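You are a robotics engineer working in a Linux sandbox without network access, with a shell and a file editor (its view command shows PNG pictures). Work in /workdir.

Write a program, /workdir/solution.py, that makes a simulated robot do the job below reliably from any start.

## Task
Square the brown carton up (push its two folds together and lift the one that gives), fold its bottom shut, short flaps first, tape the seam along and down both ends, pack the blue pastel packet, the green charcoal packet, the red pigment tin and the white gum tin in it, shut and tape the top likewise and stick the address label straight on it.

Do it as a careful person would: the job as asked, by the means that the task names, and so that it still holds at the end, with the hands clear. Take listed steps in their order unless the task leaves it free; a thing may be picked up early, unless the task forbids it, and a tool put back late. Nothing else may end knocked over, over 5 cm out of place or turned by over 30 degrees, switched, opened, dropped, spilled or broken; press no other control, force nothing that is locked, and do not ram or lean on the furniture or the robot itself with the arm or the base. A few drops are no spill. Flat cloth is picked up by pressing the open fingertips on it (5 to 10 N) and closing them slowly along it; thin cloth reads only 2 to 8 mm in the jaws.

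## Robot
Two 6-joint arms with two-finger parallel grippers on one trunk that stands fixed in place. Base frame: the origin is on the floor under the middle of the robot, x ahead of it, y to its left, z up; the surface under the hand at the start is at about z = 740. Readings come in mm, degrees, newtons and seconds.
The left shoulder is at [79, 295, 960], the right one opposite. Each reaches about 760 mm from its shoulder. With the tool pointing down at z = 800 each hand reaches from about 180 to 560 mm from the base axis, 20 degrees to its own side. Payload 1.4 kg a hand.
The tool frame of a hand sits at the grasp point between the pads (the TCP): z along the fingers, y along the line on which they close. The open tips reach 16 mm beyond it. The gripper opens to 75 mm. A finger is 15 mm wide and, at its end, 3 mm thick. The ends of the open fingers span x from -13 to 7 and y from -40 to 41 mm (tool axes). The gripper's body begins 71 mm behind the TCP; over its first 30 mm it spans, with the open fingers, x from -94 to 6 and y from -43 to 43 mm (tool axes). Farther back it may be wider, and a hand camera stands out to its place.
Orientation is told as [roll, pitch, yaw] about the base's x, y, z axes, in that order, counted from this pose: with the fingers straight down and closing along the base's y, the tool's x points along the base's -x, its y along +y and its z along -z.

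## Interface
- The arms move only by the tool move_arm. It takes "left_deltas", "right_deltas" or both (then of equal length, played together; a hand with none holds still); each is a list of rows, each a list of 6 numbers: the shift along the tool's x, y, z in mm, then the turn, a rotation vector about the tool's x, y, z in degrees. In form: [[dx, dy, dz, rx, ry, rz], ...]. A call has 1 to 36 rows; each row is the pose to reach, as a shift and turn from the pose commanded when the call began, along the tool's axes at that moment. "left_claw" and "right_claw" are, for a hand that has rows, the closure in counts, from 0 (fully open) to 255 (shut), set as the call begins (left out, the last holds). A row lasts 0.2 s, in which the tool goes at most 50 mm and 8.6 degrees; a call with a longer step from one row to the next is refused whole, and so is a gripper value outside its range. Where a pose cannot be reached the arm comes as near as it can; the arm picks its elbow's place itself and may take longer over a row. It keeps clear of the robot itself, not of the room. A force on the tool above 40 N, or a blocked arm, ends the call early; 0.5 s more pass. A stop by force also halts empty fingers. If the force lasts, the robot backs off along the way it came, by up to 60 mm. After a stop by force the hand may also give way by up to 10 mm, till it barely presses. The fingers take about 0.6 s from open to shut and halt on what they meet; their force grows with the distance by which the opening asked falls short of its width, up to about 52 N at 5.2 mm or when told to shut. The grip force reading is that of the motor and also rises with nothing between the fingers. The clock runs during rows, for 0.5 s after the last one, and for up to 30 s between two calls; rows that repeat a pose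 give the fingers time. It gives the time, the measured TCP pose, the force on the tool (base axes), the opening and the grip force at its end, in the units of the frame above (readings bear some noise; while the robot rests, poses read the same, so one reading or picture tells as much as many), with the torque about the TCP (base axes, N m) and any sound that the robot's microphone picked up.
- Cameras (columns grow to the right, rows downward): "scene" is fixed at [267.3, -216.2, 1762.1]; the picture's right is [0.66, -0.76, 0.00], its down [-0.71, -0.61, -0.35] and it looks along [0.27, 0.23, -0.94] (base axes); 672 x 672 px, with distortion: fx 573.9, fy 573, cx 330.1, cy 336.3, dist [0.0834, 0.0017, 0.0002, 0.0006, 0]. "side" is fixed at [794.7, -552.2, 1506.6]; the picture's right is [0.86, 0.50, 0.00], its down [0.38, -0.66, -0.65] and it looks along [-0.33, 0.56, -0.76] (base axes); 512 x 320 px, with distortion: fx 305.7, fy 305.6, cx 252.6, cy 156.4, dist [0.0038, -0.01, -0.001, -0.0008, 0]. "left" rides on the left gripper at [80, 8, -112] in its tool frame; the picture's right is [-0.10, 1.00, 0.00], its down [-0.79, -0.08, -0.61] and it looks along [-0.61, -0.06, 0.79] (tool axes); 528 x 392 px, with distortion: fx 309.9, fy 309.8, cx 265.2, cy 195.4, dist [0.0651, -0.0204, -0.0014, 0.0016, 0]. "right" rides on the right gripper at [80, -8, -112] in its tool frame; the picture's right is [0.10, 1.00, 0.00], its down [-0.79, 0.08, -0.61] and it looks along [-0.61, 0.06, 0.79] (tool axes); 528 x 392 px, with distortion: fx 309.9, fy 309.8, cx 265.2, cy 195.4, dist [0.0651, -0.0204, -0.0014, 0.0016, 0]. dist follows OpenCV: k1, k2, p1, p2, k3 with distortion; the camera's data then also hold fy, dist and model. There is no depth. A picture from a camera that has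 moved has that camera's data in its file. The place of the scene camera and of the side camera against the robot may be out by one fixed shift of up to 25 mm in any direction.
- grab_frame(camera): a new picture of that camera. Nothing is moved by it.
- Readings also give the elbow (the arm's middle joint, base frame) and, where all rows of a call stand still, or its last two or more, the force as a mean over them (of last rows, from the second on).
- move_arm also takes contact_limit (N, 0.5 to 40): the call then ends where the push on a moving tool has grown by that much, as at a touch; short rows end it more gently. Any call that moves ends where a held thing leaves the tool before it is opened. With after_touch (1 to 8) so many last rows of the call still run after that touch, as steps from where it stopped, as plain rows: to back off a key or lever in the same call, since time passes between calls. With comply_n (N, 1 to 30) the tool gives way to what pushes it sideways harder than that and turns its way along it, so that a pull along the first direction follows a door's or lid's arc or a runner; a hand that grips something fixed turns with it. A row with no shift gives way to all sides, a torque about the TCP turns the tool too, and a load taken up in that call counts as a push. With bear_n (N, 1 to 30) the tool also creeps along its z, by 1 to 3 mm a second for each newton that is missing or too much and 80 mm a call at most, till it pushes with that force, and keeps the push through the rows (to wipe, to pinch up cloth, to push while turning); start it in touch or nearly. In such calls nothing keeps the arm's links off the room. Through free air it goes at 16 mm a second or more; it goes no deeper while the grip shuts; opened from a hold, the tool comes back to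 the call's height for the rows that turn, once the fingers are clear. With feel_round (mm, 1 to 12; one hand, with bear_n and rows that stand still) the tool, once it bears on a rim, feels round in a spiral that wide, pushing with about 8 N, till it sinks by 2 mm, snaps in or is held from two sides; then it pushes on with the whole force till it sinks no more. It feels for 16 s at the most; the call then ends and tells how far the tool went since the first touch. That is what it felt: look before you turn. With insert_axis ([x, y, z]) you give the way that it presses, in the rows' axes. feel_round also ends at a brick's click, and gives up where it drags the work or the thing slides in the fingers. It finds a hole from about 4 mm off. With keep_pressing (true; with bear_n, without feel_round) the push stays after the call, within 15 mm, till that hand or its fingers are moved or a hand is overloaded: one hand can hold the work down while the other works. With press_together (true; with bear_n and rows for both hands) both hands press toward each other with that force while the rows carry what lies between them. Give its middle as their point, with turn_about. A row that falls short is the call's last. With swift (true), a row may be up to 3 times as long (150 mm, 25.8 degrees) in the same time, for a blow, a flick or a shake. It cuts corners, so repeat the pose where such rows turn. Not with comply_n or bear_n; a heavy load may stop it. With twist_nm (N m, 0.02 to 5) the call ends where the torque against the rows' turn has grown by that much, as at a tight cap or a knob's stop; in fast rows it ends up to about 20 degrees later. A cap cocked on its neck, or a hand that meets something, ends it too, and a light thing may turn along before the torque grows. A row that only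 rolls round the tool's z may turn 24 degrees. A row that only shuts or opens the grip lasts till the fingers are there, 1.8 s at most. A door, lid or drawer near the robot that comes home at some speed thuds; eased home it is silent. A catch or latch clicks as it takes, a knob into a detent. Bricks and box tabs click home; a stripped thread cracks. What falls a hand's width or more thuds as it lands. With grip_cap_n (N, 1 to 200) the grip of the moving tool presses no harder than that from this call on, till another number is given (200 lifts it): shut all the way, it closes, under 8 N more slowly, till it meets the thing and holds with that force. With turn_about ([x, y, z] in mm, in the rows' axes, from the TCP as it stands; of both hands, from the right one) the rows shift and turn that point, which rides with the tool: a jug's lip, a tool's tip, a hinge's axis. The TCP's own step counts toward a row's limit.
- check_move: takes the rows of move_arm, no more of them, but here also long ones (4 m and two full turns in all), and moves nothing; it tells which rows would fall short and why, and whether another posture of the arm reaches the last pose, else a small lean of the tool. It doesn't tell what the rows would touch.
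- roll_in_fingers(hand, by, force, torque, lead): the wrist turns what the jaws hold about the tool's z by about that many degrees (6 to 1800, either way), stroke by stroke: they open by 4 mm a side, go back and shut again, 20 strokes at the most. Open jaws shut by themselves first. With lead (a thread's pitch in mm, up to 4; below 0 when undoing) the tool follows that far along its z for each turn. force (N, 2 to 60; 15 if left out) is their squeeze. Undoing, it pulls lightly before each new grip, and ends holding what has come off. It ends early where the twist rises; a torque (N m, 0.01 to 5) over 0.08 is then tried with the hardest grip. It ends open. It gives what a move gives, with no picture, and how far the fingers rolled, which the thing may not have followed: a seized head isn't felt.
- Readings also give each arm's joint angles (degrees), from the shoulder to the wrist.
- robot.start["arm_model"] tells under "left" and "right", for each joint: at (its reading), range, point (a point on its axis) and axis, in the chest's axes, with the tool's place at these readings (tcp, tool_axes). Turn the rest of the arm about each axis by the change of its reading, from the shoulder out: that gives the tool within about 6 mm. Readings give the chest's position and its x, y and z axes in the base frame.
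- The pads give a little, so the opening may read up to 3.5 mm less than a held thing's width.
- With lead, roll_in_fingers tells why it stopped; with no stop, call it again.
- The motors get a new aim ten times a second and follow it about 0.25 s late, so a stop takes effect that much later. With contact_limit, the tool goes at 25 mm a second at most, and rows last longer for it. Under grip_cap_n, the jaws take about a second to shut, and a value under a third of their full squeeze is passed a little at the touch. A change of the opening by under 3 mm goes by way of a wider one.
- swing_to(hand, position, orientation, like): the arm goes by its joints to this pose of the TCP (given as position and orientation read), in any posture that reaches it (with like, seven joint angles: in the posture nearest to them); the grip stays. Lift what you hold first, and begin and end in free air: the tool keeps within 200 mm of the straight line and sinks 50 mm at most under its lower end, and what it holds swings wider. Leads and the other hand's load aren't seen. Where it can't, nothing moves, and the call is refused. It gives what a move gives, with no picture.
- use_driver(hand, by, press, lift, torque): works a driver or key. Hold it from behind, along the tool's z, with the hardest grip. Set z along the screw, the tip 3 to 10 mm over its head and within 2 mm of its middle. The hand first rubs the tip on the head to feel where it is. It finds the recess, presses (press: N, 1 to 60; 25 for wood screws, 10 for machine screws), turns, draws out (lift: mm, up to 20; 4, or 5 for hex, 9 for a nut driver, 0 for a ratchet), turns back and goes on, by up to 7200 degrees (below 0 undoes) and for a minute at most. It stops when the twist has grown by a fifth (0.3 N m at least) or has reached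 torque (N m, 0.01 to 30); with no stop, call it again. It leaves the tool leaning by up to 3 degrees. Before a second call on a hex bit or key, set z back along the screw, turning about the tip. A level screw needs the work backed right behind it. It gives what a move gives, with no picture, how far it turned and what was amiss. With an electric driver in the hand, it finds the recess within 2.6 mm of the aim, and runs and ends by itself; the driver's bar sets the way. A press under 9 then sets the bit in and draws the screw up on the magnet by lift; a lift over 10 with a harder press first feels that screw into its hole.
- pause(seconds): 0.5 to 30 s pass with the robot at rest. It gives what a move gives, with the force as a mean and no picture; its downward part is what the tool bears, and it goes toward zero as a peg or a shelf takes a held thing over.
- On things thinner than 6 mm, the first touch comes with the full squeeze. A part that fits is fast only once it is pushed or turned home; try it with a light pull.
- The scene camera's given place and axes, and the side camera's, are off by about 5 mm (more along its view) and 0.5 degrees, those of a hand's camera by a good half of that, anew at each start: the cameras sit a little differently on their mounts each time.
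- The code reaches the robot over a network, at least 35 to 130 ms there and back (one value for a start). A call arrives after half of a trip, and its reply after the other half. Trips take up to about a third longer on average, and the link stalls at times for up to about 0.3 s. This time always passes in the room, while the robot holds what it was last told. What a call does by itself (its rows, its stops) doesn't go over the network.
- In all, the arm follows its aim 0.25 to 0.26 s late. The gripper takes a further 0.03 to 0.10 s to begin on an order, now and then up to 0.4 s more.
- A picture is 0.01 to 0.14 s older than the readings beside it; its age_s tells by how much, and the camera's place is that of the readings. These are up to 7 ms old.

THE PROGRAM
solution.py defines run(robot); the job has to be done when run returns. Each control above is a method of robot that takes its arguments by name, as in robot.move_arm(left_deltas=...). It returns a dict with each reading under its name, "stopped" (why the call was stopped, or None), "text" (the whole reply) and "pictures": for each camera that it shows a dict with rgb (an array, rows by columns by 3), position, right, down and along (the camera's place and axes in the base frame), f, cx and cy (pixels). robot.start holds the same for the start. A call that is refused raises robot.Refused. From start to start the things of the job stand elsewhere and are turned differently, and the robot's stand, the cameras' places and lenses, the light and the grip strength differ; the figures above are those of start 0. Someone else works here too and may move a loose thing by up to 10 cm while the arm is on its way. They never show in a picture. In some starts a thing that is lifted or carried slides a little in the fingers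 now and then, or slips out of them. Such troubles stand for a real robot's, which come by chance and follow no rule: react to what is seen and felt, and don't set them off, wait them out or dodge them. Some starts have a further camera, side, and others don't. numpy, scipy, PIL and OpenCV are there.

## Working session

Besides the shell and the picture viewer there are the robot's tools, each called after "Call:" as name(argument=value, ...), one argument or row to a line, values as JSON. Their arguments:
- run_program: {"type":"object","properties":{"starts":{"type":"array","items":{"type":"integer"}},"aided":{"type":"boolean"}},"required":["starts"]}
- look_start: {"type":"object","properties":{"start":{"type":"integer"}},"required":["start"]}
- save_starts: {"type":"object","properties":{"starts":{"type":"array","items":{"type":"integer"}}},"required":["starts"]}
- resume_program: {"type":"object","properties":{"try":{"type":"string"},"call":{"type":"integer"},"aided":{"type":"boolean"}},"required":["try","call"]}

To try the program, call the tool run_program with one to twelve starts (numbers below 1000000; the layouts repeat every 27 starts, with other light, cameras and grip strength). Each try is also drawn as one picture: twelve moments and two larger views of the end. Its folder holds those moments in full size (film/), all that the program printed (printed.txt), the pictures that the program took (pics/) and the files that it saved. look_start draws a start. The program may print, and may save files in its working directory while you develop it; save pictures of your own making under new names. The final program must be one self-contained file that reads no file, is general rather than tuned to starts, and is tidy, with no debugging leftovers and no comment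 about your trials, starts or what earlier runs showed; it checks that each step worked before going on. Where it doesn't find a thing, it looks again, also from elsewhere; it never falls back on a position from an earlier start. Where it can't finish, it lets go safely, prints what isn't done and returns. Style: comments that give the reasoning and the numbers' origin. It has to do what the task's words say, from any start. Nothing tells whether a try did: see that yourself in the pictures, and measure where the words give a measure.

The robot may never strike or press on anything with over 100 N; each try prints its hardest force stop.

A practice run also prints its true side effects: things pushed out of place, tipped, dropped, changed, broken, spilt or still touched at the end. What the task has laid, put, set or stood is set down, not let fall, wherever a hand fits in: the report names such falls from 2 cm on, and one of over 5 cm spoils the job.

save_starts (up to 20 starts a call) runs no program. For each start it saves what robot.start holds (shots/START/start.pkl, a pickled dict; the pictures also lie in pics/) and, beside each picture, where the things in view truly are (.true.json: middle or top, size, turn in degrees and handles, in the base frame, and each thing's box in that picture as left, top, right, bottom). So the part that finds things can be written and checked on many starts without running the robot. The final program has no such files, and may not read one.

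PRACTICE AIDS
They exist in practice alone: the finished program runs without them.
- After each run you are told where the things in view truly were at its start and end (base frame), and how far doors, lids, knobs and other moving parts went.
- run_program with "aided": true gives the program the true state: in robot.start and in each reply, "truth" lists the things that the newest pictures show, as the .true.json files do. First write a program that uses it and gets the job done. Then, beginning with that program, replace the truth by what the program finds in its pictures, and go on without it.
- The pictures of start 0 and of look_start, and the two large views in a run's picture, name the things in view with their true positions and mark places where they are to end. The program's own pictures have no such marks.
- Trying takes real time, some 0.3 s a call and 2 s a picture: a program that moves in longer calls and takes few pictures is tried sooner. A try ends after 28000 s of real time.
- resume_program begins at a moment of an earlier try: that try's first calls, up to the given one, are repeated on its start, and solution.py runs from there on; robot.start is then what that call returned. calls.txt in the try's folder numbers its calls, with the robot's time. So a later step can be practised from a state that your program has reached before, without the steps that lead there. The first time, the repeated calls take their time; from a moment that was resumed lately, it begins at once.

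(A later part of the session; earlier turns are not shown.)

Call:
run_program(
  starts=[51,35,32,36,37,38,39,40],
  aided=true,
)

```text
start 51: the program ran to its end; ended at 1371 s after 687 calls; force stops 0; side effects: none; picture: runs/078_start51/film.png
truly, at the start (base frame, mm): brown carton middle [422.0, -66.0, 742.0], turned -76.0 degrees; blue pastel packet middle [485.0, 226.0, 752.0], turned 111.0 degrees; brown carton inside top [379.0, -77.0, 828.0], turned -76.0 degrees; green charcoal packet middle [371.0, 140.0, 751.0], turned -116.0 degrees; red pigment tin middle [594.0, 139.0, 761.0], turned -25.0 degrees; white gum tin middle [688.0, 16.0, 758.0], turned 163.0 degrees; address label middle [609.0, 274.0, 815.0], turned -74.0 degrees; brown carton left bottom flap middle [326.0, -54.0, 749.0], turned to 0.0 degrees (shut 90.0, open 0.0); brown carton front bottom flap middle [331.0, -89.0, 742.0], turned to 0.0 degrees (shut 90.0, open 0.0); brown carton left wall middle [414.0, -32.0, 749.0], turned to 2.0 degrees (shut 90.0, open 0.0); brown carton back bottom flap middle [372.0, -254.0, 752.0], turned to 0.0 degrees (shut 90.0, open 0.0); brown carton back wall middle [463.0, -231.0, 752.0], turned to 178.0 degrees (shut 90.0, open 0.0); brown carton right bottom flap middle [384.0, -287.0, 745.0], turned to -0.0 degrees (shut 90.0, open 0.0); brown carton left top flap middle [501.0, -11.0, 749.0], turned to 0.0 degrees (shut 90.0, open 0.0); brown carton front top flap middle [513.0, -44.0, 742.0], turned to 0.0 degrees (shut 90.0, open 0.0); brown carton right wall middle [471.0, -265.0, 745.0], turned to 2.0 degrees (shut 90.0, open 0.0)
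truly, at the end (base frame, mm): brown carton middle [530.0, -3.0, 792.0], turned -43.0 degrees; blue pastel packet middle [506.0, -52.0, 758.0], turned 139.0 degrees; brown carton inside top [471.0, -66.0, 748.0], turned -43.0 degrees; green charcoal packet middle [462.0, -99.0, 758.0], turned 138.0 degrees; red pigment tin middle [499.0, -43.0, 790.0], turned -67.0 degrees; white gum tin middle [451.0, -96.0, 787.0], turned 120.0 degrees; address label middle [446.0, -90.0, 845.0], turned -133.0 degrees; brown carton left top flap middle [416.0, -13.0, 833.0], turned to 98.2 degrees (shut 90.0, open 0.0); brown carton back top flap middle [445.0, -103.0, 843.0], turned to 90.1 degrees (shut 90.0, open 0.0); brown carton front top flap middle [500.0, -35.0, 843.0], turned to 90.2 degrees (shut 90.0, open 0.0); brown carton left wall middle [384.0, 15.0, 792.0], turned to 87.7 degrees (shut 90.0, open 0.0); brown carton back wall middle [416.0, -134.0, 792.0], turned to 92.3 degrees (shut 90.0, open 0.0); brown carton right top flap middle [530.0, -124.0, 832.0], turned to 99.1 degrees (shut 90.0, open 0.0); brown carton left bottom flap middle [417.0, -14.0, 745.0], turned to 89.7 degrees (shut 90.0, open 0.0); brown carton back bottom flap middle [445.0, -103.0, 742.0], turned to 90.0 degrees (shut 90.0, open 0.0); brown carton front bottom flap middle [500.0, -35.0, 742.0], turned to 90.0 degrees (shut 90.0, open 0.0)
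truly, parts that move: brown carton left bottom flap turns from 90 (shut) to 0 (open) degrees: 0 at the start, 0 to 163.1 on the way, 89.7 at the end; brown carton front bottom flap turns from 90 (shut) to 0 (open) degrees: 0 at the start, -1.4 to 90.5 on the way, 90 at the end; brown carton left wall turns from 90 (shut) to 0 (open) degrees: 2 at the start, 2 to 135 on the way, 87.7 at the end; brown carton back bottom flap turns from 90 (shut) to 0 (open) degrees: 0 at the start, -22 to 90.4 on the way, 90 at the end; brown carton back wall turns from 90 (shut) to 0 (open) degrees: 178 at the start, 45 to 178 on the way, 92.3 at the end; brown carton right bottom flap turns from 90 (shut) to 0 (open) degrees: -0 at the start, -0 to 160 on the way, 89.7 at the end; brown carton left top flap turns from 90 (shut) to 0 (open) degrees: 0 at the start, 0 to 162.4 on the way, 98.2 at the end; brown carton front top flap turns from 90 (shut) to 0 (open) degrees: 0 at the start, -6.9 to 90.5 on the way, 90.2 at the end

start 35: the program ran to its end; ended at 1410 s after 727 calls; force stops 0; side effects: none; picture: runs/078_start35/film.png
truly, at the start (base frame, mm): brown carton middle [446.0, -180.0, 742.0], turned -78.0 degrees; blue pastel packet middle [469.0, 41.0, 752.0], turned -90.0 degrees; brown carton inside top [403.0, -189.0, 828.0], turned -78.0 degrees; green charcoal packet middle [380.0, 20.0, 751.0], turned 56.0 degrees; red pigment tin middle [734.0, -86.0, 761.0], turned -86.0 degrees; white gum tin middle [549.0, 23.0, 758.0], turned 138.0 degrees; address label middle [659.0, 73.0, 815.0], turned -120.0 degrees; brown carton left bottom flap middle [351.0, -165.0, 749.0], turned to 0.0 degrees (shut 90.0, open 0.0); brown carton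 front bottom flap middle [355.0, -200.0, 742.0], turned to 0.0 degrees (shut 90.0, open 0.0); brown carton left wall middle [439.0, -146.0, 749.0], turned to 2.0 degrees (shut 90.0, open 0.0); brown carton back bottom flap middle [391.0, -366.0, 752.0], turned to 0.0 degrees (shut 90.0, open 0.0); brown carton left top flap middle [527.0, -126.0, 749.0], turned to 0.0 degrees (shut 90.0, open 0.0); brown carton back wall middle [483.0, -346.0, 752.0], turned to 178.0 degrees (shut 90.0, open 0.0); brown carton right bottom flap middle [402.0, -399.0, 745.0], turned to -0.0 degrees (shut 90.0, open 0.0); brown carton front top flap middle [538.0, -160.0, 742.0], turned to 0.0 degrees (shut 90.0, open 0.0); brown carton right wall middle [490.0, -380.0, 745.0], turned to 2.0 degrees (shut 90.0, open 0.0)
truly, at the end (base frame, mm): brown carton middle [507.0, -23.0, 792.0], turned -40.0 degrees; blue pastel packet middle [483.0, -71.0, 759.0], turned 140.0 degrees; brown carton inside top [451.0, -90.0, 748.0], turned -40.0 degrees; green charcoal packet middle [443.0, -123.0, 758.0], turned -40.0 degrees; red pigment tin middle [478.0, -67.0, 792.0], turned -26.0 degrees; white gum tin middle [433.0, -124.0, 787.0], turned -171.0 degrees; address label middle [429.0, -122.0, 845.0], turned -129.0 degrees; brown carton back top flap middle [428.0, -127.0, 843.0], turned to 90.1 degrees (shut 90.0, open 0.0); brown carton right top flap middle [513.0, -144.0, 833.0], turned to 97.9 degrees (shut 90.0, open 0.0); brown carton back wall middle [400.0, -161.0, 792.0], turned to 92.3 degrees (shut 90.0, open 0.0); brown carton right wall middle [547.0, -170.0, 792.0], turned to 87.7 degrees (shut 90.0, open 0.0); brown carton front top flap middle [479.0, -56.0, 843.0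], turned to 90.3 degrees (shut 90.0, open 0.0); brown carton back bottom flap middle [428.0, -128.0, 742.0], turned to 90.0 degrees (shut 90.0, open 0.0); brown carton left top flap middle [394.0, -40.0, 831.0], turned to 101.4 degrees (shut 90.0, open 0.0); brown carton front bottom flap middle [479.0, -56.0, 742.0], turned to 90.0 degrees (shut 90.0, open 0.0); brown carton left bottom flap middle [394.0, -40.0, 745.0], turned to 89.7 degrees (shut 90.0, open 0.0)
truly, parts that move: brown carton left bottom flap turns from 90 (shut) to 0 (open) degrees: 0 at the start, 0 to 164.9 on the way, 89.7 at the end; brown carton front bottom flap turns from 90 (shut) to 0 (open) degrees: 0 at the start, -7.1 to 90.5 on the way, 90 at the end; brown carton left wall turns from 90 (shut) to 0 (open) degrees: 2 at the start, 2 to 135 on the way, 87.7 at the end; brown carton back bottom flap turns from 90 (shut) to 0 (open) degrees: 0 at the start, -21.5 to 90.5 on the way, 90 at the end; brown carton left top flap turns from 90 (shut) to 0 (open) degrees: 0 at the start, 0 to 167.8 on the way, 101.4 at the end; brown carton back wall turns from 90 (shut) to 0 (open) degrees: 178 at the start, 45 to 178 on the way, 92.3 at the end; brown carton right bottom flap turns from 90 (shut) to 0 (open) degrees: -0 at the start, -0 to 162.5 on the way, 89.7 at the end; brown carton front top flap turns from 90 (shut) to 0 (open) degrees: 0 at the start, -6.7 to 90.5 on the way, 90.3 at the end

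start 32: the program ran to its end; ended at 1362 s after 700 calls; force stops 0; side effects: none; picture: runs/078_start32/film.png
truly, at the start (base frame, mm): brown carton middle [515.0, -101.0, 742.0], turned -89.0 degrees; blue pastel packet middle [484.0, 115.0, 752.0], turned 65.0 degrees; brown carton inside top [470.0, -102.0, 828.0], turned -89.0 degrees; green charcoal packet middle [400.0, 133.0, 751.0], turned 95.0 degrees; red pigment tin middle [655.0, 101.0, 761.0], turned -96.0 degrees; white gum tin middle [640.0, 170.0, 758.0], turned -20.0 degrees; address label middle [763.0, 154.0, 815.0], turned -55.0 degrees; brown carton front bottom flap middle [421.0, -102.0, 742.0], turned to 0.0 degrees (shut 90.0, open 0.0); brown carton left bottom flap middle [425.0, -67.0, 749.0], turned to 0.0 degrees (shut 90.0, open 0.0); brown carton back bottom flap middle [423.0, -272.0, 752.0], turned to 0.0 degrees (shut 90.0, open 0.0); brown carton right bottom flap middle [427.0, -307.0, 745.0], turned to -0.0 degrees (shut 90.0, open 0.0); brown carton left wall middle [515.0, -66.0, 749.0], turned to 2.0 degrees (shut 90.0, open 0.0); brown carton back wall middle [517.0, -271.0, 752.0], turned to 178.0 degrees (shut 90.0, open 0.0); brown carton right wall middle [517.0, -306.0, 745.0], turned to 2.0 degrees (shut 90.0, open 0.0); brown carton left top flap middle [604.0, -65.0, 749.0], turned to 0.0 degrees (shut 90.0, open 0.0); brown carton front top flap middle [609.0, -100.0, 742.0], turned to 0.0 degrees (shut 90.0, open 0.0)
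truly, at the end (base frame, mm): brown carton middle [539.0, -90.0, 792.0], turned -41.0 degrees; blue pastel packet middle [519.0, -133.0, 759.0], turned -40.0 degrees; brown carton inside top [483.0, -156.0, 748.0], turned -41.0 degrees; green charcoal packet middle [464.0, -183.0, 758.0], turned 140.0 degrees; red pigment tin middle [508.0, -133.0, 792.0], turned -137.0 degrees; white gum tin middle [460.0, -182.0, 787.0], turned -57.0 degrees; address label middle [461.0, -186.0, 845.0], turned -129.0 degrees; brown carton back top flap middle [459.0, -193.0, 843.0], turned to 89.9 degrees (shut 90.0, open 0.0); brown carton right top flap middle [544.0, -210.0, 833.0], turned to 98.2 degrees (shut 90.0, open 0.0); brown carton back wall middle [431.0, -225.0, 792.0], turned to 92.1 degrees (shut 90.0, open 0.0); brown carton front top flap middle [511.0, -122.0, 843.0], turned to 90.2 degrees (shut 90.0, open 0.0); brown carton right wall middle [577.0, -237.0, 792.0], turned to 87.9 degrees (shut 90.0, open 0.0); brown carton left top flap middle [426.0, -105.0, 832.0], turned to 98.9 degrees (shut 90.0, open 0.0); brown carton back bottom flap middle [459.0, -193.0, 742.0], turned to 90.0 degrees (shut 90.0, open 0.0); brown carton right bottom flap middle [544.0, -210.0, 745.0], turned to 89.7 degrees (shut 90.0, open 0.0); brown carton left wall middle [392.0, -78.0, 792.0], turned to 87.9 degrees (shut 90.0, open 0.0)
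truly, parts that move: brown carton front bottom flap turns from 90 (shut) to 0 (open) degrees: 0 at the start, -5.2 to 90.4 on the way, 90 at the end; brown carton left bottom flap turns from 90 (shut) to 0 (open) degrees: 0 at the start, 0 to 166.6 on the way, 89.7 at the end; brown carton back bottom flap turns from 90 (shut) to 0 (open) degrees: 0 at the start, -21.9 to 90.5 on the way, 90 at the end; brown carton right bottom flap turns from 90 (shut) to 0 (open) degrees: -0 at the start, -0 to 164.5 on the way, 89.7 at the end; brown carton left wall turns from 90 (shut) to 0 (open) degrees: 2 at the start, 2 to 135 on the way, 87.9 at the end; brown carton back wall turns from 90 (shut) to 0 (open) degrees: 178 at the start, 45 to 178 on the way, 92.1 at the end; brown carton right wall turns from 90 (shut) to 0 (open) degrees: 2 at the start, 2 to 135 on the way, 87.9 at the end; brown carton left top flap turns from 90 (shut) to 0 (open) degrees: 0 at the start, 0 to 163.9 on the way, 98.9 at the end

start 36: the program ran to its end; ended at 1416 s after 728 calls; force stops 0; side effects: none; picture: runs/078_start36/film.png
truly, at the start (base frame, mm): brown carton middle [407.0, -191.0, 742.0], turned -63.0 degrees; blue pastel packet middle [366.0, 185.0, 752.0], turned -74.0 degrees; brown carton inside top [367.0, -211.0, 828.0], turned -63.0 degrees; green charcoal packet middle [365.0, 54.0, 751.0], turned -69.0 degrees; red pigment tin middle [585.0, 180.0, 761.0], turned -159.0 degrees; white gum tin middle [510.0, 24.0, 758.0], turned 119.0 degrees; address label middle [685.0, 26.0, 815.0], turned -98.0 degrees; brown carton left bottom flap middle [311.0, -200.0, 749.0], turned to 0.0 degrees (shut 90.0, open 0.0); brown carton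 front bottom flap middle [323.0, -233.0, 742.0], turned to 0.0 degrees (shut 90.0, open 0.0); brown carton left wall middle [391.0, -159.0, 749.0], turned to 2.0 degrees (shut 90.0, open 0.0); brown carton back bottom flap middle [400.0, -385.0, 752.0], turned to 0.0 degrees (shut 90.0, open 0.0); brown carton left top flap middle [472.0, -119.0, 749.0], turned to 0.0 degrees (shut 90.0, open 0.0); brown carton back wall middle [484.0, -342.0, 752.0], turned to 178.0 degrees (shut 90.0, open 0.0); brown carton front top flap middle [491.0, -148.0, 742.0], turned to 0.0 degrees (shut 90.0, open 0.0); brown carton back top flap middle [567.0, -300.0, 752.0], turned to 0.0 degrees (shut 90.0, open 0.0); red tape gun middle [474.0, -586.0, 769.0], turned 10.0 degrees
truly, at the end (base frame, mm): brown carton middle [530.0, -153.0, 792.0], turned -50.0 degrees; blue pastel packet middle [503.0, -200.0, 758.0], turned 132.0 degrees; brown carton inside top [463.0, -209.0, 748.0], turned -50.0 degrees; red pigment tin middle [487.0, -187.0, 790.0], turned -131.0 degrees; white gum tin middle [442.0, -238.0, 787.0], turned 69.0 degrees; address label middle [435.0, -231.0, 845.0], turned -140.0 degrees; brown carton left top flap middle [416.0, -149.0, 831.0], turned to 100.6 degrees (shut 90.0, open 0.0); brown carton left wall middle [387.0, -118.0, 792.0], turned to 87.7 degrees (shut 90.0, open 0.0); brown carton front top flap middle [497.0, -181.0, 843.0], turned to 90.2 degrees (shut 90.0, open 0.0); brown carton back top flap middle [434.0, -242.0, 843.0], turned to 90.2 degrees (shut 90.0, open 0.0); brown carton left bottom flap middle [416.0, -150.0, 745.0], turned to 89.7 degrees (shut 90.0, open 0.0); brown carton back wall middle [401.0, -269.0, 792.0], turned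 to 92.3 degrees (shut 90.0, open 0.0); brown carton right top flap middle [515.0, -273.0, 832.0], turned to 99.0 degrees (shut 90.0, open 0.0); brown carton front bottom flap middle [497.0, -181.0, 742.0], turned to 90.0 degrees (shut 90.0, open 0.0); brown carton back bottom flap middle [434.0, -242.0, 742.0], turned to 90.0 degrees (shut 90.0, open 0.0); brown carton right wall middle [543.0, -305.0, 792.0], turned to 87.7 degrees (shut 90.0, open 0.0)
truly, parts that move: brown carton left bottom flap turns from 90 (shut) to 0 (open) degrees: 0 at the start, 0 to 165.8 on the way, 89.7 at the end; brown carton front bottom flap turns from 90 (shut) to 0 (open) degrees: 0 at the start, -7.2 to 90.5 on the way, 90 at the end; brown carton left wall turns from 90 (shut) to 0 (open) degrees: 2 at the start, 2 to 135 on the way, 87.7 at the end; brown carton back bottom flap turns from 90 (shut) to 0 (open) degrees: 0 at the start, -22.2 to 90.5 on the way, 90 at the end; brown carton left top flap turns from 90 (shut) to 0 (open) degrees: 0 at the start, 0 to 166.5 on the way, 100.6 at the end; brown carton back wall turns from 90 (shut) to 0 (open) degrees: 178 at the start, 45 to 178 on the way, 92.3 at the end; brown carton front top flap turns from 90 (shut) to 0 (open) degrees: 0 at the start, -4.8 to 90.5 on the way, 90.2 at the end; brown carton back top flap turns from 90 (shut) to 0 (open) degrees: 0 at the start, -6.4 to 90.5 on the way, 90.2 at the end
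a flap sprang back; trying again

start 37: the program ran to its end; ended at 1332 s after 710 calls; force stops 0; side effects: none; picture: runs/078_start37/film.png
truly, at the start (base frame, mm): brown carton middle [474.0, -148.0, 742.0], turned -106.0 degrees; blue pastel packet middle [386.0, 170.0, 752.0], turned 48.0 degrees; brown carton inside top [432.0, -135.0, 828.0], turned -106.0 degrees; green charcoal packet middle [497.0, 222.0, 751.0], turned 118.0 degrees; red pigment tin middle [610.0, 267.0, 761.0], turned -156.0 degrees; white gum tin middle [293.0, 43.0, 758.0], turned -49.0 degrees; address label middle [682.0, 83.0, 815.0], turned -105.0 degrees; brown carton front bottom flap middle [384.0, -122.0, 742.0], turned to 0.0 degrees (shut 90.0, open 0.0); brown carton back bottom flap middle [337.0, -285.0, 752.0], turned to 0.0 degrees (shut 90.0, open 0.0); brown carton left bottom flap middle [398.0, -89.0, 749.0], turned to 0.0 degrees (shut 90.0, open 0.0); brown carton right bottom flap middle [331.0, -320.0, 745.0], turned to -0.0 degrees (shut 90.0, open 0.0); brown carton back wall middle [428.0, -311.0, 752.0], turned to 178.0 degrees (shut 90.0, open 0.0); brown carton left wall middle [484.0, -114.0, 749.0], turned to 2.0 degrees (shut 90.0, open 0.0); brown carton right wall middle [418.0, -345.0, 745.0], turned to 2.0 degrees (shut 90.0, open 0.0); brown carton front top flap middle [565.0, -174.0, 742.0], turned to 0.0 degrees (shut 90.0, open 0.0); brown carton back top flap middle [518.0, -337.0, 752.0], turned to 0.0 degrees (shut 90.0, open 0.0)
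truly, at the end (base frame, mm): brown carton middle [514.0, -62.0, 792.0], turned -51.0 degrees; blue pastel packet middle [478.0, -111.0, 758.0], turned -49.0 degrees; brown carton inside top [446.0, -117.0, 748.0], turned -51.0 degrees; green charcoal packet middle [435.0, -150.0, 758.0], turned 129.0 degrees; red pigment tin middle [472.0, -95.0, 790.0], turned 140.0 degrees; white gum tin middle [421.0, -143.0, 787.0], turned -99.0 degrees; address label middle [420.0, -139.0, 845.0], turned -140.0 degrees; brown carton right top flap middle [497.0, -182.0, 833.0], turned to 98.8 degrees (shut 90.0, open 0.0); brown carton back top flap middle [417.0, -150.0, 843.0], turned to 90.2 degrees (shut 90.0, open 0.0); brown carton right wall middle [525.0, -214.0, 792.0], turned to 87.7 degrees (shut 90.0, open 0.0); brown carton back wall middle [383.0, -177.0, 792.0], turned to 92.3 degrees (shut 90.0, open 0.0); brown carton front top flap middle [480.0, -90.0, 843.0], turned to 90.2 degrees (shut 90.0, open 0.0); brown carton back bottom flap middle [417.0, -150.0, 742.0], turned to 90.0 degrees (shut 90.0, open 0.0); brown carton left top flap middle [399.0, -57.0, 832.0], turned to 99.0 degrees (shut 90.0, open 0.0); brown carton front bottom flap middle [480.0, -90.0, 742.0], turned to 90.0 degrees (shut 90.0, open 0.0); brown carton left bottom flap middle [400.0, -58.0, 745.0], turned to 89.7 degrees (shut 90.0, open 0.0)
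truly, parts that move: brown carton front bottom flap turns from 90 (shut) to 0 (open) degrees: 0 at the start, -7.1 to 90.5 on the way, 90 at the end; brown carton back bottom flap turns from 90 (shut) to 0 (open) degrees: 0 at the start, -23 to 90.5 on the way, 90 at the end; brown carton left bottom flap turns from 90 (shut) to 0 (open) degrees: 0 at the start, 0 to 166.3 on the way, 89.7 at the end; brown carton right bottom flap turns from 90 (shut) to 0 (open) degrees: -0 at the start, -0 to 164.5 on the way, 89.7 at the end; brown carton back wall turns from 90 (shut) to 0 (open) degrees: 178 at the start, 45 to 178 on the way, 92.3 at the end; brown carton left wall turns from 90 (shut) to 0 (open) degrees: 2 at the start, 2 to 135 on the way, 87.7 at the end; brown carton right wall turns from 90 (shut) to 0 (open) degrees: 2 at the start, 2 to 135 on the way, 87.7 at the end; brown carton front top flap turns from 90 (shut) to 0 (open) degrees: 0 at the start, -4.6 to 90.5 on the way, 90.2 at the end
a move through free air was stopped; trying again

start 38: the program ran to its end; ended at 1316 s after 684 calls; force stops 0; side effects: none; picture: runs/078_start38/film.png
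truly, at the start (base frame, mm): brown carton middle [470.0, -51.0, 742.0], turned -75.0 degrees; blue pastel packet middle [494.0, 321.0, 752.0], turned -180.0 degrees; brown carton inside top [427.0, -63.0, 828.0], turned -75.0 degrees; green charcoal packet middle [387.0, 198.0, 751.0], turned -89.0 degrees; red pigment tin middle [471.0, 215.0, 761.0], turned -36.0 degrees; white gum tin middle [574.0, 146.0, 758.0], turned -13.0 degrees; address label middle [675.0, 204.0, 815.0], turned -114.0 degrees; brown carton front bottom flap middle [379.0, -75.0, 742.0], turned to 0.0 degrees (shut 90.0, open 0.0); brown carton left bottom flap middle [374.0, -40.0, 749.0], turned to 0.0 degrees (shut 90.0, open 0.0); brown carton back bottom flap middle [423.0, -239.0, 752.0], turned to 0.0 degrees (shut 90.0, open 0.0); brown carton left wall middle [460.0, -17.0, 749.0], turned to 2.0 degrees (shut 90.0, open 0.0); brown carton right bottom flap middle [436.0, -272.0, 745.0], turned to -0.0 degrees (shut 90.0, open 0.0); brown carton back wall middle [514.0, -215.0, 752.0], turned to 178.0 degrees (shut 90.0, open 0.0); brown carton right wall middle [523.0, -249.0, 745.0], turned to 2.0 degrees (shut 90.0, open 0.0); brown carton left top flap middle [547.0, 6.0, 749.0], turned to 0.0 degrees (shut 90.0, open 0.0); brown carton front top flap middle [560.0, -27.0, 742.0], turned to 0.0 degrees (shut 90.0, open 0.0)
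truly, at the end (base frame, mm): brown carton middle [540.0, -1.0, 792.0], turned -45.0 degrees; blue pastel packet middle [517.0, -49.0, 758.0], turned 137.0 degrees; brown carton inside top [479.0, -63.0, 748.0], turned -45.0 degrees; green charcoal packet middle [470.0, -97.0, 758.0], turned -46.0 degrees; red pigment tin middle [504.0, -44.0, 790.0], turned -96.0 degrees; white gum tin middle [457.0, -89.0, 787.0], turned -57.0 degrees; address label middle [449.0, -94.0, 845.0], turned -135.0 degrees; brown carton back top flap middle [453.0, -98.0, 843.0], turned to 90.3 degrees (shut 90.0, open 0.0); brown carton back wall middle [423.0, -129.0, 792.0], turned to 92.2 degrees (shut 90.0, open 0.0); brown carton right top flap middle [537.0, -122.0, 832.0], turned to 99.1 degrees (shut 90.0, open 0.0); brown carton right wall middle [568.0, -151.0, 792.0], turned to 87.8 degrees (shut 90.0, open 0.0); brown carton front top flap middle [510.0, -32.0, 843.0], turned to 90.2 degrees (shut 90.0, open 0.0); brown carton back bottom flap middle [453.0, -98.0, 742.0], turned to 90.0 degrees (shut 90.0, open 0.0); brown carton right bottom flap middle [536.0, -122.0, 745.0], turned to 89.7 degrees (shut 90.0, open 0.0); brown carton left top flap middle [426.0, -8.0, 832.0], turned to 99.0 degrees (shut 90.0, open 0.0); red tape gun middle [526.0, -486.0, 769.0], turned 10.0 degrees
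truly, parts that move: brown carton front bottom flap turns from 90 (shut) to 0 (open) degrees: 0 at the start, -3.5 to 90.5 on the way, 90 at the end; brown carton left bottom flap turns from 90 (shut) to 0 (open) degrees: 0 at the start, 0 to 166.8 on the way, 89.7 at the end; brown carton back bottom flap turns from 90 (shut) to 0 (open) degrees: 0 at the start, -29.4 to 90.5 on the way, 90 at the end; brown carton left wall turns from 90 (shut) to 0 (open) degrees: 2 at the start, 2 to 135 on the way, 87.8 at the end; brown carton right bottom flap turns from 90 (shut) to 0 (open) degrees: -0 at the start, -0 to 164 on the way, 89.7 at the end; brown carton back wall turns from 90 (shut) to 0 (open) degrees: 178 at the start, 45 to 178 on the way, 92.2 at the end; brown carton right wall turns from 90 (shut) to 0 (open) degrees: 2 at the start, 2 to 135 on the way, 87.8 at the end; brown carton left top flap turns from 90 (shut) to 0 (open) degrees: 0 at the start, 0 to 164.2 on the way, 99 at the end
the green packet was no longer in its place; trying again
a move through free air was stopped; trying again

start 39: the program ran to its end; ended at 1547 s after 765 calls; force stops 1, the hardest at 40 N; side effects: none; picture: runs/078_start39/film.png
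truly, at the start (base frame, mm): brown carton middle [408.0, -218.0, 742.0], turned -54.0 degrees; blue pastel packet middle [438.0, 13.0, 752.0], turned -91.0 degrees; brown carton inside top [372.0, -245.0, 828.0], turned -54.0 degrees; green charcoal packet middle [331.0, 89.0, 751.0], turned -118.0 degrees; red pigment tin middle [497.0, 161.0, 761.0], turned -65.0 degrees; white gum tin middle [524.0, -9.0, 758.0], turned -179.0 degrees; address label middle [652.0, 63.0, 815.0], turned -72.0 degrees; brown carton left bottom flap middle [314.0, -243.0, 749.0], turned to 0.0 degrees (shut 90.0, open 0.0); brown carton front bottom flap middle [332.0, -274.0, 742.0], turned to 0.0 degrees (shut 90.0, open 0.0); brown carton left wall middle [387.0, -190.0, 749.0], turned to 2.0 degrees (shut 90.0, open 0.0); brown carton left top flap middle [459.0, -137.0, 749.0], turned to 0.0 degrees (shut 90.0, open 0.0); brown carton front top flap middle [483.0, -163.0, 742.0], turned to 0.0 degrees (shut 90.0, open 0.0); brown carton back bottom flap middle [433.0, -411.0, 752.0], turned to 0.0 degrees (shut 90.0, open 0.0); brown carton back wall middle [508.0, -355.0, 752.0], turned to 178.0 degrees (shut 90.0, open 0.0); brown carton right bottom flap middle [456.0, -437.0, 745.0], turned to -0.0 degrees (shut 90.0, open 0.0); brown carton back top flap middle [584.0, -300.0, 752.0], turned to 0.0 degrees (shut 90.0, open 0.0)
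truly, at the end (base frame, mm): brown carton middle [485.0, 28.0, 792.0], turned -87.0 degrees; blue pastel packet middle [431.0, 7.0, 758.0], turned -84.0 degrees; brown carton inside top [398.0, 23.0, 748.0], turned -87.0 degrees; green charcoal packet middle [485.0, 351.0, 751.0], turned -115.0 degrees; red pigment tin middle [436.0, 371.0, 763.0], turned -82.0 degrees; white gum tin middle [480.0, 240.0, 758.0], turned -103.0 degrees; address label middle [652.0, 63.0, 815.0], turned -72.0 degrees; red tape gun middle [463.0, -630.0, 769.0], turned 26.0 degrees; carton leaflet middle [804.0, -236.0, 873.0], turned -86.0 degrees; brown carton right top flap middle [405.0, -102.0, 882.0], turned to 0.3 degrees (shut 90.0, open 0.0); brown carton right wall middle [405.0, -102.0, 792.0], turned to 87.8 degrees (shut 90.0, open 0.0)
truly, parts that move: brown carton left bottom flap turns from 90 (shut) to 0 (open) degrees: 0 at the start, 0 to 163.6 on the way, 94.6 at the end; brown carton front bottom flap turns from 90 (shut) to 0 (open) degrees: 0 at the start, -7.7 to 90.5 on the way, 90.3 at the end; brown carton left wall turns from 90 (shut) to 0 (open) degrees: 2 at the start, 2 to 135 on the way, 87.8 at the end; brown carton left top flap turns from 90 (shut) to 0 (open) degrees: 0 at the start, 0 to 0.9 on the way, 0.8 at the end; brown carton front top flap turns from 90 (shut) to 0 (open) degrees: 0 at the start, 0 to 9.6 on the way, 1.3 at the end; brown carton back bottom flap turns from 90 (shut) to 0 (open) degrees: 0 at the start, -28.6 to 90.5 on the way, 90.1 at the end; brown carton back wall turns from 90 (shut) to 0 (open) degrees: 178 at the start, 45 to 178 on the way, 92.2 at the end; brown carton right bottom flap turns from 90 (shut)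 to 0 (open) degrees: -0 at the start, -0 to 164.9 on the way, 90 at the end
a move through free air was stopped; trying again
the blue packet is not in the fingers; trying again
the blue packet is not in the fingers; trying again
the red tin was not found; trying again
the red tin was not found; trying again
the red tin was not found; trying again
the red tin was not found; trying again
the red tin was not found; trying again
the red tin was not found; trying again
the red tin was not found; trying again
the red tin was not found; trying again
the red tin was not found; trying again
the red tin was not found; trying again
the red tin was not found; trying again
the red tin was not found; trying again
the red tin was not found; trying again
the red tin was not found; trying again
the red tin was not found; trying again
FAILED at 1546.8 <run_path>.GiveUp: the red tin was not found

start 40: the program ran to its end; ended at 1498 s after 772 calls; force stops 0; side effects: none; picture: runs/078_start40/film.png
truly, at the start (base frame, mm): brown carton middle [323.0, -86.0, 742.0], turned -71.0 degrees; blue pastel packet middle [396.0, 153.0, 752.0], turned -160.0 degrees; brown carton inside top [281.0, -100.0, 828.0], turned -71.0 degrees; green charcoal packet middle [377.0, 330.0, 751.0], turned -97.0 degrees; red pigment tin middle [561.0, -10.0, 761.0], turned 127.0 degrees; white gum tin middle [498.0, 286.0, 758.0], turned 101.0 degrees; address label middle [610.0, 165.0, 815.0], turned -53.0 degrees; brown carton left wall middle [311.0, -53.0, 749.0], turned to 2.0 degrees (shut 90.0, open 0.0); brown carton front bottom flap middle [234.0, -117.0, 742.0], turned to 0.0 degrees (shut 90.0, open 0.0); brown carton left bottom flap middle [226.0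, -82.0, 749.0], turned to 0.0 degrees (shut 90.0, open 0.0); brown carton back wall middle [379.0, -246.0, 752.0], turned to 178.0 degrees (shut 90.0, open 0.0); brown carton back bottom flap middle [290.0, -277.0, 752.0], turned to 0.0 degrees (shut 90.0, open 0.0); brown carton left top flap middle [396.0, -23.0, 749.0], turned to 0.0 degrees (shut 90.0, open 0.0); brown carton front top flap middle [411.0, -55.0, 742.0], turned to 0.0 degrees (shut 90.0, open 0.0); brown carton right wall middle [390.0, -279.0, 745.0], turned to 2.0 degrees (shut 90.0, open 0.0); brown carton back top flap middle [467.0, -215.0, 752.0], turned to 0.0 degrees (shut 90.0, open 0.0)
truly, at the end (base frame, mm): brown carton middle [544.0, -188.0, 792.0], turned -69.0 degrees; blue pastel packet middle [496.0, -223.0, 758.0], turned 114.0 degrees; brown carton inside top [463.0, -218.0, 748.0], turned -69.0 degrees; green charcoal packet middle [443.0, -250.0, 757.0], turned 112.0 degrees; red pigment tin middle [498.0, -214.0, 791.0], turned 57.0 degrees; address label middle [422.0, -238.0, 845.0], turned -161.0 degrees; brown carton back top flap middle [424.0, -238.0, 843.0], turned to 90.2 degrees (shut 90.0, open 0.0); brown carton right top flap middle [490.0, -295.0, 839.0], turned to 89.9 degrees (shut 90.0, open 0.0); brown carton back wall middle [384.0, -254.0, 792.0], turned to 91.9 degrees (shut 90.0, open 0.0); brown carton right wall middle [507.0, -335.0, 792.0], turned to 88.1 degrees (shut 90.0, open 0.0); brown carton front top flap middle [504.0, -203.0, 843.0], turned to 90.1 degrees (shut 90.0, open 0.0); brown carton left top flap middle [437.0, -145.0, 829.0], turned to 103.7 degrees (shut 90.0, open 0.0); brown carton back bottom flap middle [424.0, -238.0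, 742.0], turned to 90.0 degrees (shut 90.0, open 0.0); red tape gun middle [424.0, -486.0, 769.0], turned 9.0 degrees; brown carton right bottom flap middle [490.0, -295.0, 745.0], turned to 89.7 degrees (shut 90.0, open 0.0); brown carton left wall middle [421.0, -107.0, 792.0], turned to 88.1 degrees (shut 90.0, open 0.0)
truly, parts that move: brown carton left wall turns from 90 (shut) to 0 (open) degrees: 2 at the start, 2 to 135 on the way, 88.1 at the end; brown carton front bottom flap turns from 90 (shut) to 0 (open) degrees: 0 at the start, -4.4 to 90.5 on the way, 90 at the end; brown carton left bottom flap turns from 90 (shut) to 0 (open) degrees: 0 at the start, 0 to 164.4 on the way, 93.7 at the end; brown carton back wall turns from 90 (shut) to 0 (open) degrees: 178 at the start, 45 to 178 on the way, 91.9 at the end; brown carton back bottom flap turns from 90 (shut) to 0 (open) degrees: 0 at the start, -29.7 to 90.6 on the way, 90 at the end; brown carton left top flap turns from 90 (shut) to 0 (open) degrees: 0 at the start, 0 to 172 on the way, 103.7 at the end; brown carton front top flap turns from 90 (shut) to 0 (open) degrees: 0 at the start, -5.7 to 90.4 on the way, 90.1 at the end; brown carton right wall turns from 90 (shut) to 0 (open) degrees: 2 at the start, 2 to 135 on the way, 88.1 at the end
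the robot refuses the way; trying again
the roller is not on the seam; trying again
```

```bash
cd /workdir; for s in 51 35 36 37; do grep -a -A2 "> spread" runs/078_start$s/log.txt | cut -c1-200; done; for s in 36 37 38 39 40; do echo == $s; grep -aE '!|STOP|heard' runs/078_start$s/log.txt | cut -c1-330 | head -12; done
```

```text
257.6 > spread_long_flaps
275.3  L 353,-124,1037 e 2,1,2 F -1,2,1 R 469,-134,1038 e 4,-2,2 F -2,1,-3 | c 401,-135,876 hd -88 up 0,-100,0 bbf=-6.7 fbf=-1.4 ftf=1.3 lw=82.6 rw=82.6
281.2 fit 2 share 0.61 [ 404.6 -129.5  876.5] -85.0 moved [-3.6 -1.3  0. ] [82.8  0.   0.   0.   0.  -2.6  0.3 -6.4  0.2]
--
907.9 > spread_long_flaps
923.0  L 344,-95,945 e -3,-1,-7 F -1,4,7 R 463,-91,945 e 3,0,-7 F -2,-1,3 | c 397,-97,792 hd -92 up 0,100,0 bbf=90 btf=-7.7 fbf=90.2 ftf=-6.9 lw=87.7 rtf=-1.4 rw=87.7
927.7 fit 2 share 0.60 [403.3 -91.5 794. ] -92.9 moved [-0.6  0.7  0. ] [92.3 90.  90.  90.  90.  -7.8 -2.1 -6.4 -1.1]
322.4 > spread_long_flaps
336.3 STOP None [('right hand out of reach, approached as far as the arm can', 'row 7 (row 7: the arm would meet the other arm; short by 12.0 mm and 5.0 degrees)')] [array([ 51.,  29.,   0.,  54.,  69
337.1 agree left True [-0.1  0.  -0.2  0.2  0.   0. ] [-0.1  0.  -0.2  0.2  0.   0. ]
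--
920.1 > spread_long_flaps
940.7  L 325,-103,956 e -2,-3,4 F -1,4,5 R 445,-99,953 e 4,0,1 F -1,1,-3 | c 387,-96,792 hd -91 up 0,100,0 bbf=90 btf=-7.4 fbf=90.2 ftf=-6.7 lw=87.7 rw=87.7
945.5 fit 2 share 0.63 [383.7 -98.8 794. ] -91.8 moved [-0.2  0.3  0. ] [92.4 90.  90.  90.  90.  -7.6 -1.  -6.5  0.7]
286.8 > spread_long_flaps
290.0 agree left True [0.1 0.  0.  0.  0.  0. ] [ 0.2  0.1 -0.2  0.6 -0.4 -0.5]
290.8 agree right True [-0.5  0.   0.3 -1.2 -0.1 -2.3] [ 0.8  0.6 -0.2  2.2  0.8  0.3]
--
879.1 > spread_long_flaps
893.9  L 338,-110,956 e 2,-3,3 F -2,4,5 R 452,-104,946 e 2,-2,-6 F -1,0,0 | c 390,-96,792 hd -89 up 0,100,0 bbf=90.1 btf=-6.4 fbf=90.2 ftf=-4.8 lw=87.7 rw=87.7
899.9 fit 2 share 0.63 [ 394.  -102.1  794. ] -90.8 moved [1.3 2.4 0. ] [92.5 90.  90.  90.  90.  -6.4  0.5 -4.2  1.2]
245.9 > spread_long_flaps
263.4  L 336,-102,1038 e -1,-6,3 F 0,3,2 R 453,-106,1037 e 3,-1,2 F -1,0,-2 | c 392,-98,876 hd -91 up 0,-100,0 bbf=-3.6 fbf=-7.1 ftf=1.2 lw=89 rw=89
269.5 fit 2 share 0.62 [ 394.2 -100.3  876.5] -91.6 moved [0.  0.5 0. ] [89.   0.   0.   0.   0.  -7.   0.1 -3.9 -0.9]
--
841.6 > spread_long_flaps
856.1  L 332,-107,953 e -1,1,1 F -1,2,5 R 448,-102,952 e 1,-2,0 F -1,1,-2 | c 387,-99,792 hd -88 up 0,100,0 bbf=90 btf=-5.8 fbf=90.1 ftf=-4.6 lw=87.7 rtf=-1.4 rw=87.7
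861.2 fit 2 share 0.65 [ 391.8 -101.6  794. ] -89.6 moved [2.1 2.8 0. ] [92.5 90.  90.  90.  90.  -8.4 -2.5 -4.8  0.5]
== 36
279.5 STOP None [('right hand out of reach, approached as far as the arm can', 'row 4 (row 4: the arm would meet the other arm; short by 8.0 mm and 1.0 degrees)')] [array([  41.,  -10.,    0.,   90.,   60.,   82., -111.]), array([ 53.,   9.,   0.,  82.,  75., 115., -56.])]
280.4 STOP None [('right hand out of reach, approached as far as the arm can', 'row 1 (row 1: the arm would meet the other arm; short by 29.0 mm and 3.0 degrees)')] [array([  41.,  -10.,    0.,   90.,   60.,   82., -111.]), array([ 53.,   9.,   0.,  82.,  75., 116., -56.])]
281.5 STOP None [('right hand out of reach, approached as far as the arm can', 'row 1 (row 1: the arm would meet the other arm; short by 14.0 mm and 6.0 degrees)')] [array([  41.,  -10.,    0.,   90.,   60.,   82., -111.]), array([ 53.,   9.,   0.,  82.,  75., 116., -56.])]
505.7 heard rip
507.3 heard rip
508.9 heard rip
513.9 heard rip, rip, rip
534.2 heard rip
536.0 heard rip
538.2 heard rip
539.6 heard rip
542.4 heard rip
== 37
451.4 heard rip
453.2 heard rip
454.8 heard rip
459.7 heard rip, rip, rip
479.7 heard rip
481.3 heard rip
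483.5 heard rip
485.0 heard rip
487.8 heard rip
489.4 heard snap
720.5 STOP stopped in row 3 (left hand): the held thing left the tool; the commanded pose is now the measured one [] [array([ -6.,  46.,   0.,  72.,  60.,  88., -25.]), array([-50., -12.,   0.,  93.,  55.,  91.,   1.])]
720.5 ! pack a move through free air was stopped
== 38
88.8 ! shift_good the green packet was no longer in its place
462.8 heard rip
464.7 heard rip
466.3 heard rip
471.4 heard rip, rip, rip
487.9 heard rip
489.5 heard rip
491.7 heard rip
493.1 heard rip
495.9 heard rip
497.6 heard snap
650.5 STOP stopped in row 2 (left hand): the held thing left the tool; the commanded pose is now the measured one [] [array([-2., 54.,  0., 63., 62., 92., -1.]), array([-50., -12.,   0.,  95.,  55.,  90.,   0.])]
== 39
303.3 STOP None [('right hand out of reach, approached as far as the arm can', "row 1 (row 1: the arm can't take that pose from this posture; short by 0.0 mm and 5.0 degrees)")] [array([-50., -12.,   0.,  95.,  54.,  90.,  -0.]), array([ 36.,  37.,   0.,  49.,  75.,  98., -54.])]
524.4 STOP stopped in row 3 (right hand): the arm was blocked; the commanded pose is now the measured one [] [array([ 47.,  10.,   0., 106.,  27.,  93.,   7.]), array([ -7.,  28.,   0.,  87., -15.,  32.,  11.])]
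527.7 heard rip
531.3 heard snap, rip
536.4 heard rip, rip, rip
554.4 heard rip
556.0 heard rip
558.2 heard rip
559.8 heard rip
564.4 heard rip
575.0 heard snap
728.2 STOP stopped in row 8 (left hand): the held thing left the tool; the commanded pose is now the measured one [] [array([ 11.,  14.,   0.,  98.,  48.,  89., -63.]), array([-50., -12.,   0.,  94.,  54.,  90.,   0.])]
== 40
237.4 STOP None [('right hand out of reach, approached as far as the arm can', 'row 5 (row 5: the arm would meet the other arm; short by 34.0 mm and 6.0 degrees)')] [array([  39.,   -8.,    0.,   89.,   62.,   84., -110.]), array([ 55.,   6.,   0.,  85.,  75., 114., -52.])]
457.2 heard rip
459.0 heard rip
461.9 heard rip
465.5 heard rip, rip, rip
485.2 heard rip
486.8 heard rip
489.0 heard rip
490.4 heard rip
493.1 heard rip
494.7 heard snap
852.6 STOP None [('right hand out of reach, approached as far as the arm can', 'row 17 (row 17: the arm would meet the other arm; short by 10.0 mm and 8.0 degrees)')] [array([ 52.,  23.,   0.,  84.,  42.,  71., -46.]), array([12., -7.,  0., 82., 68., 53., 26.])]
```

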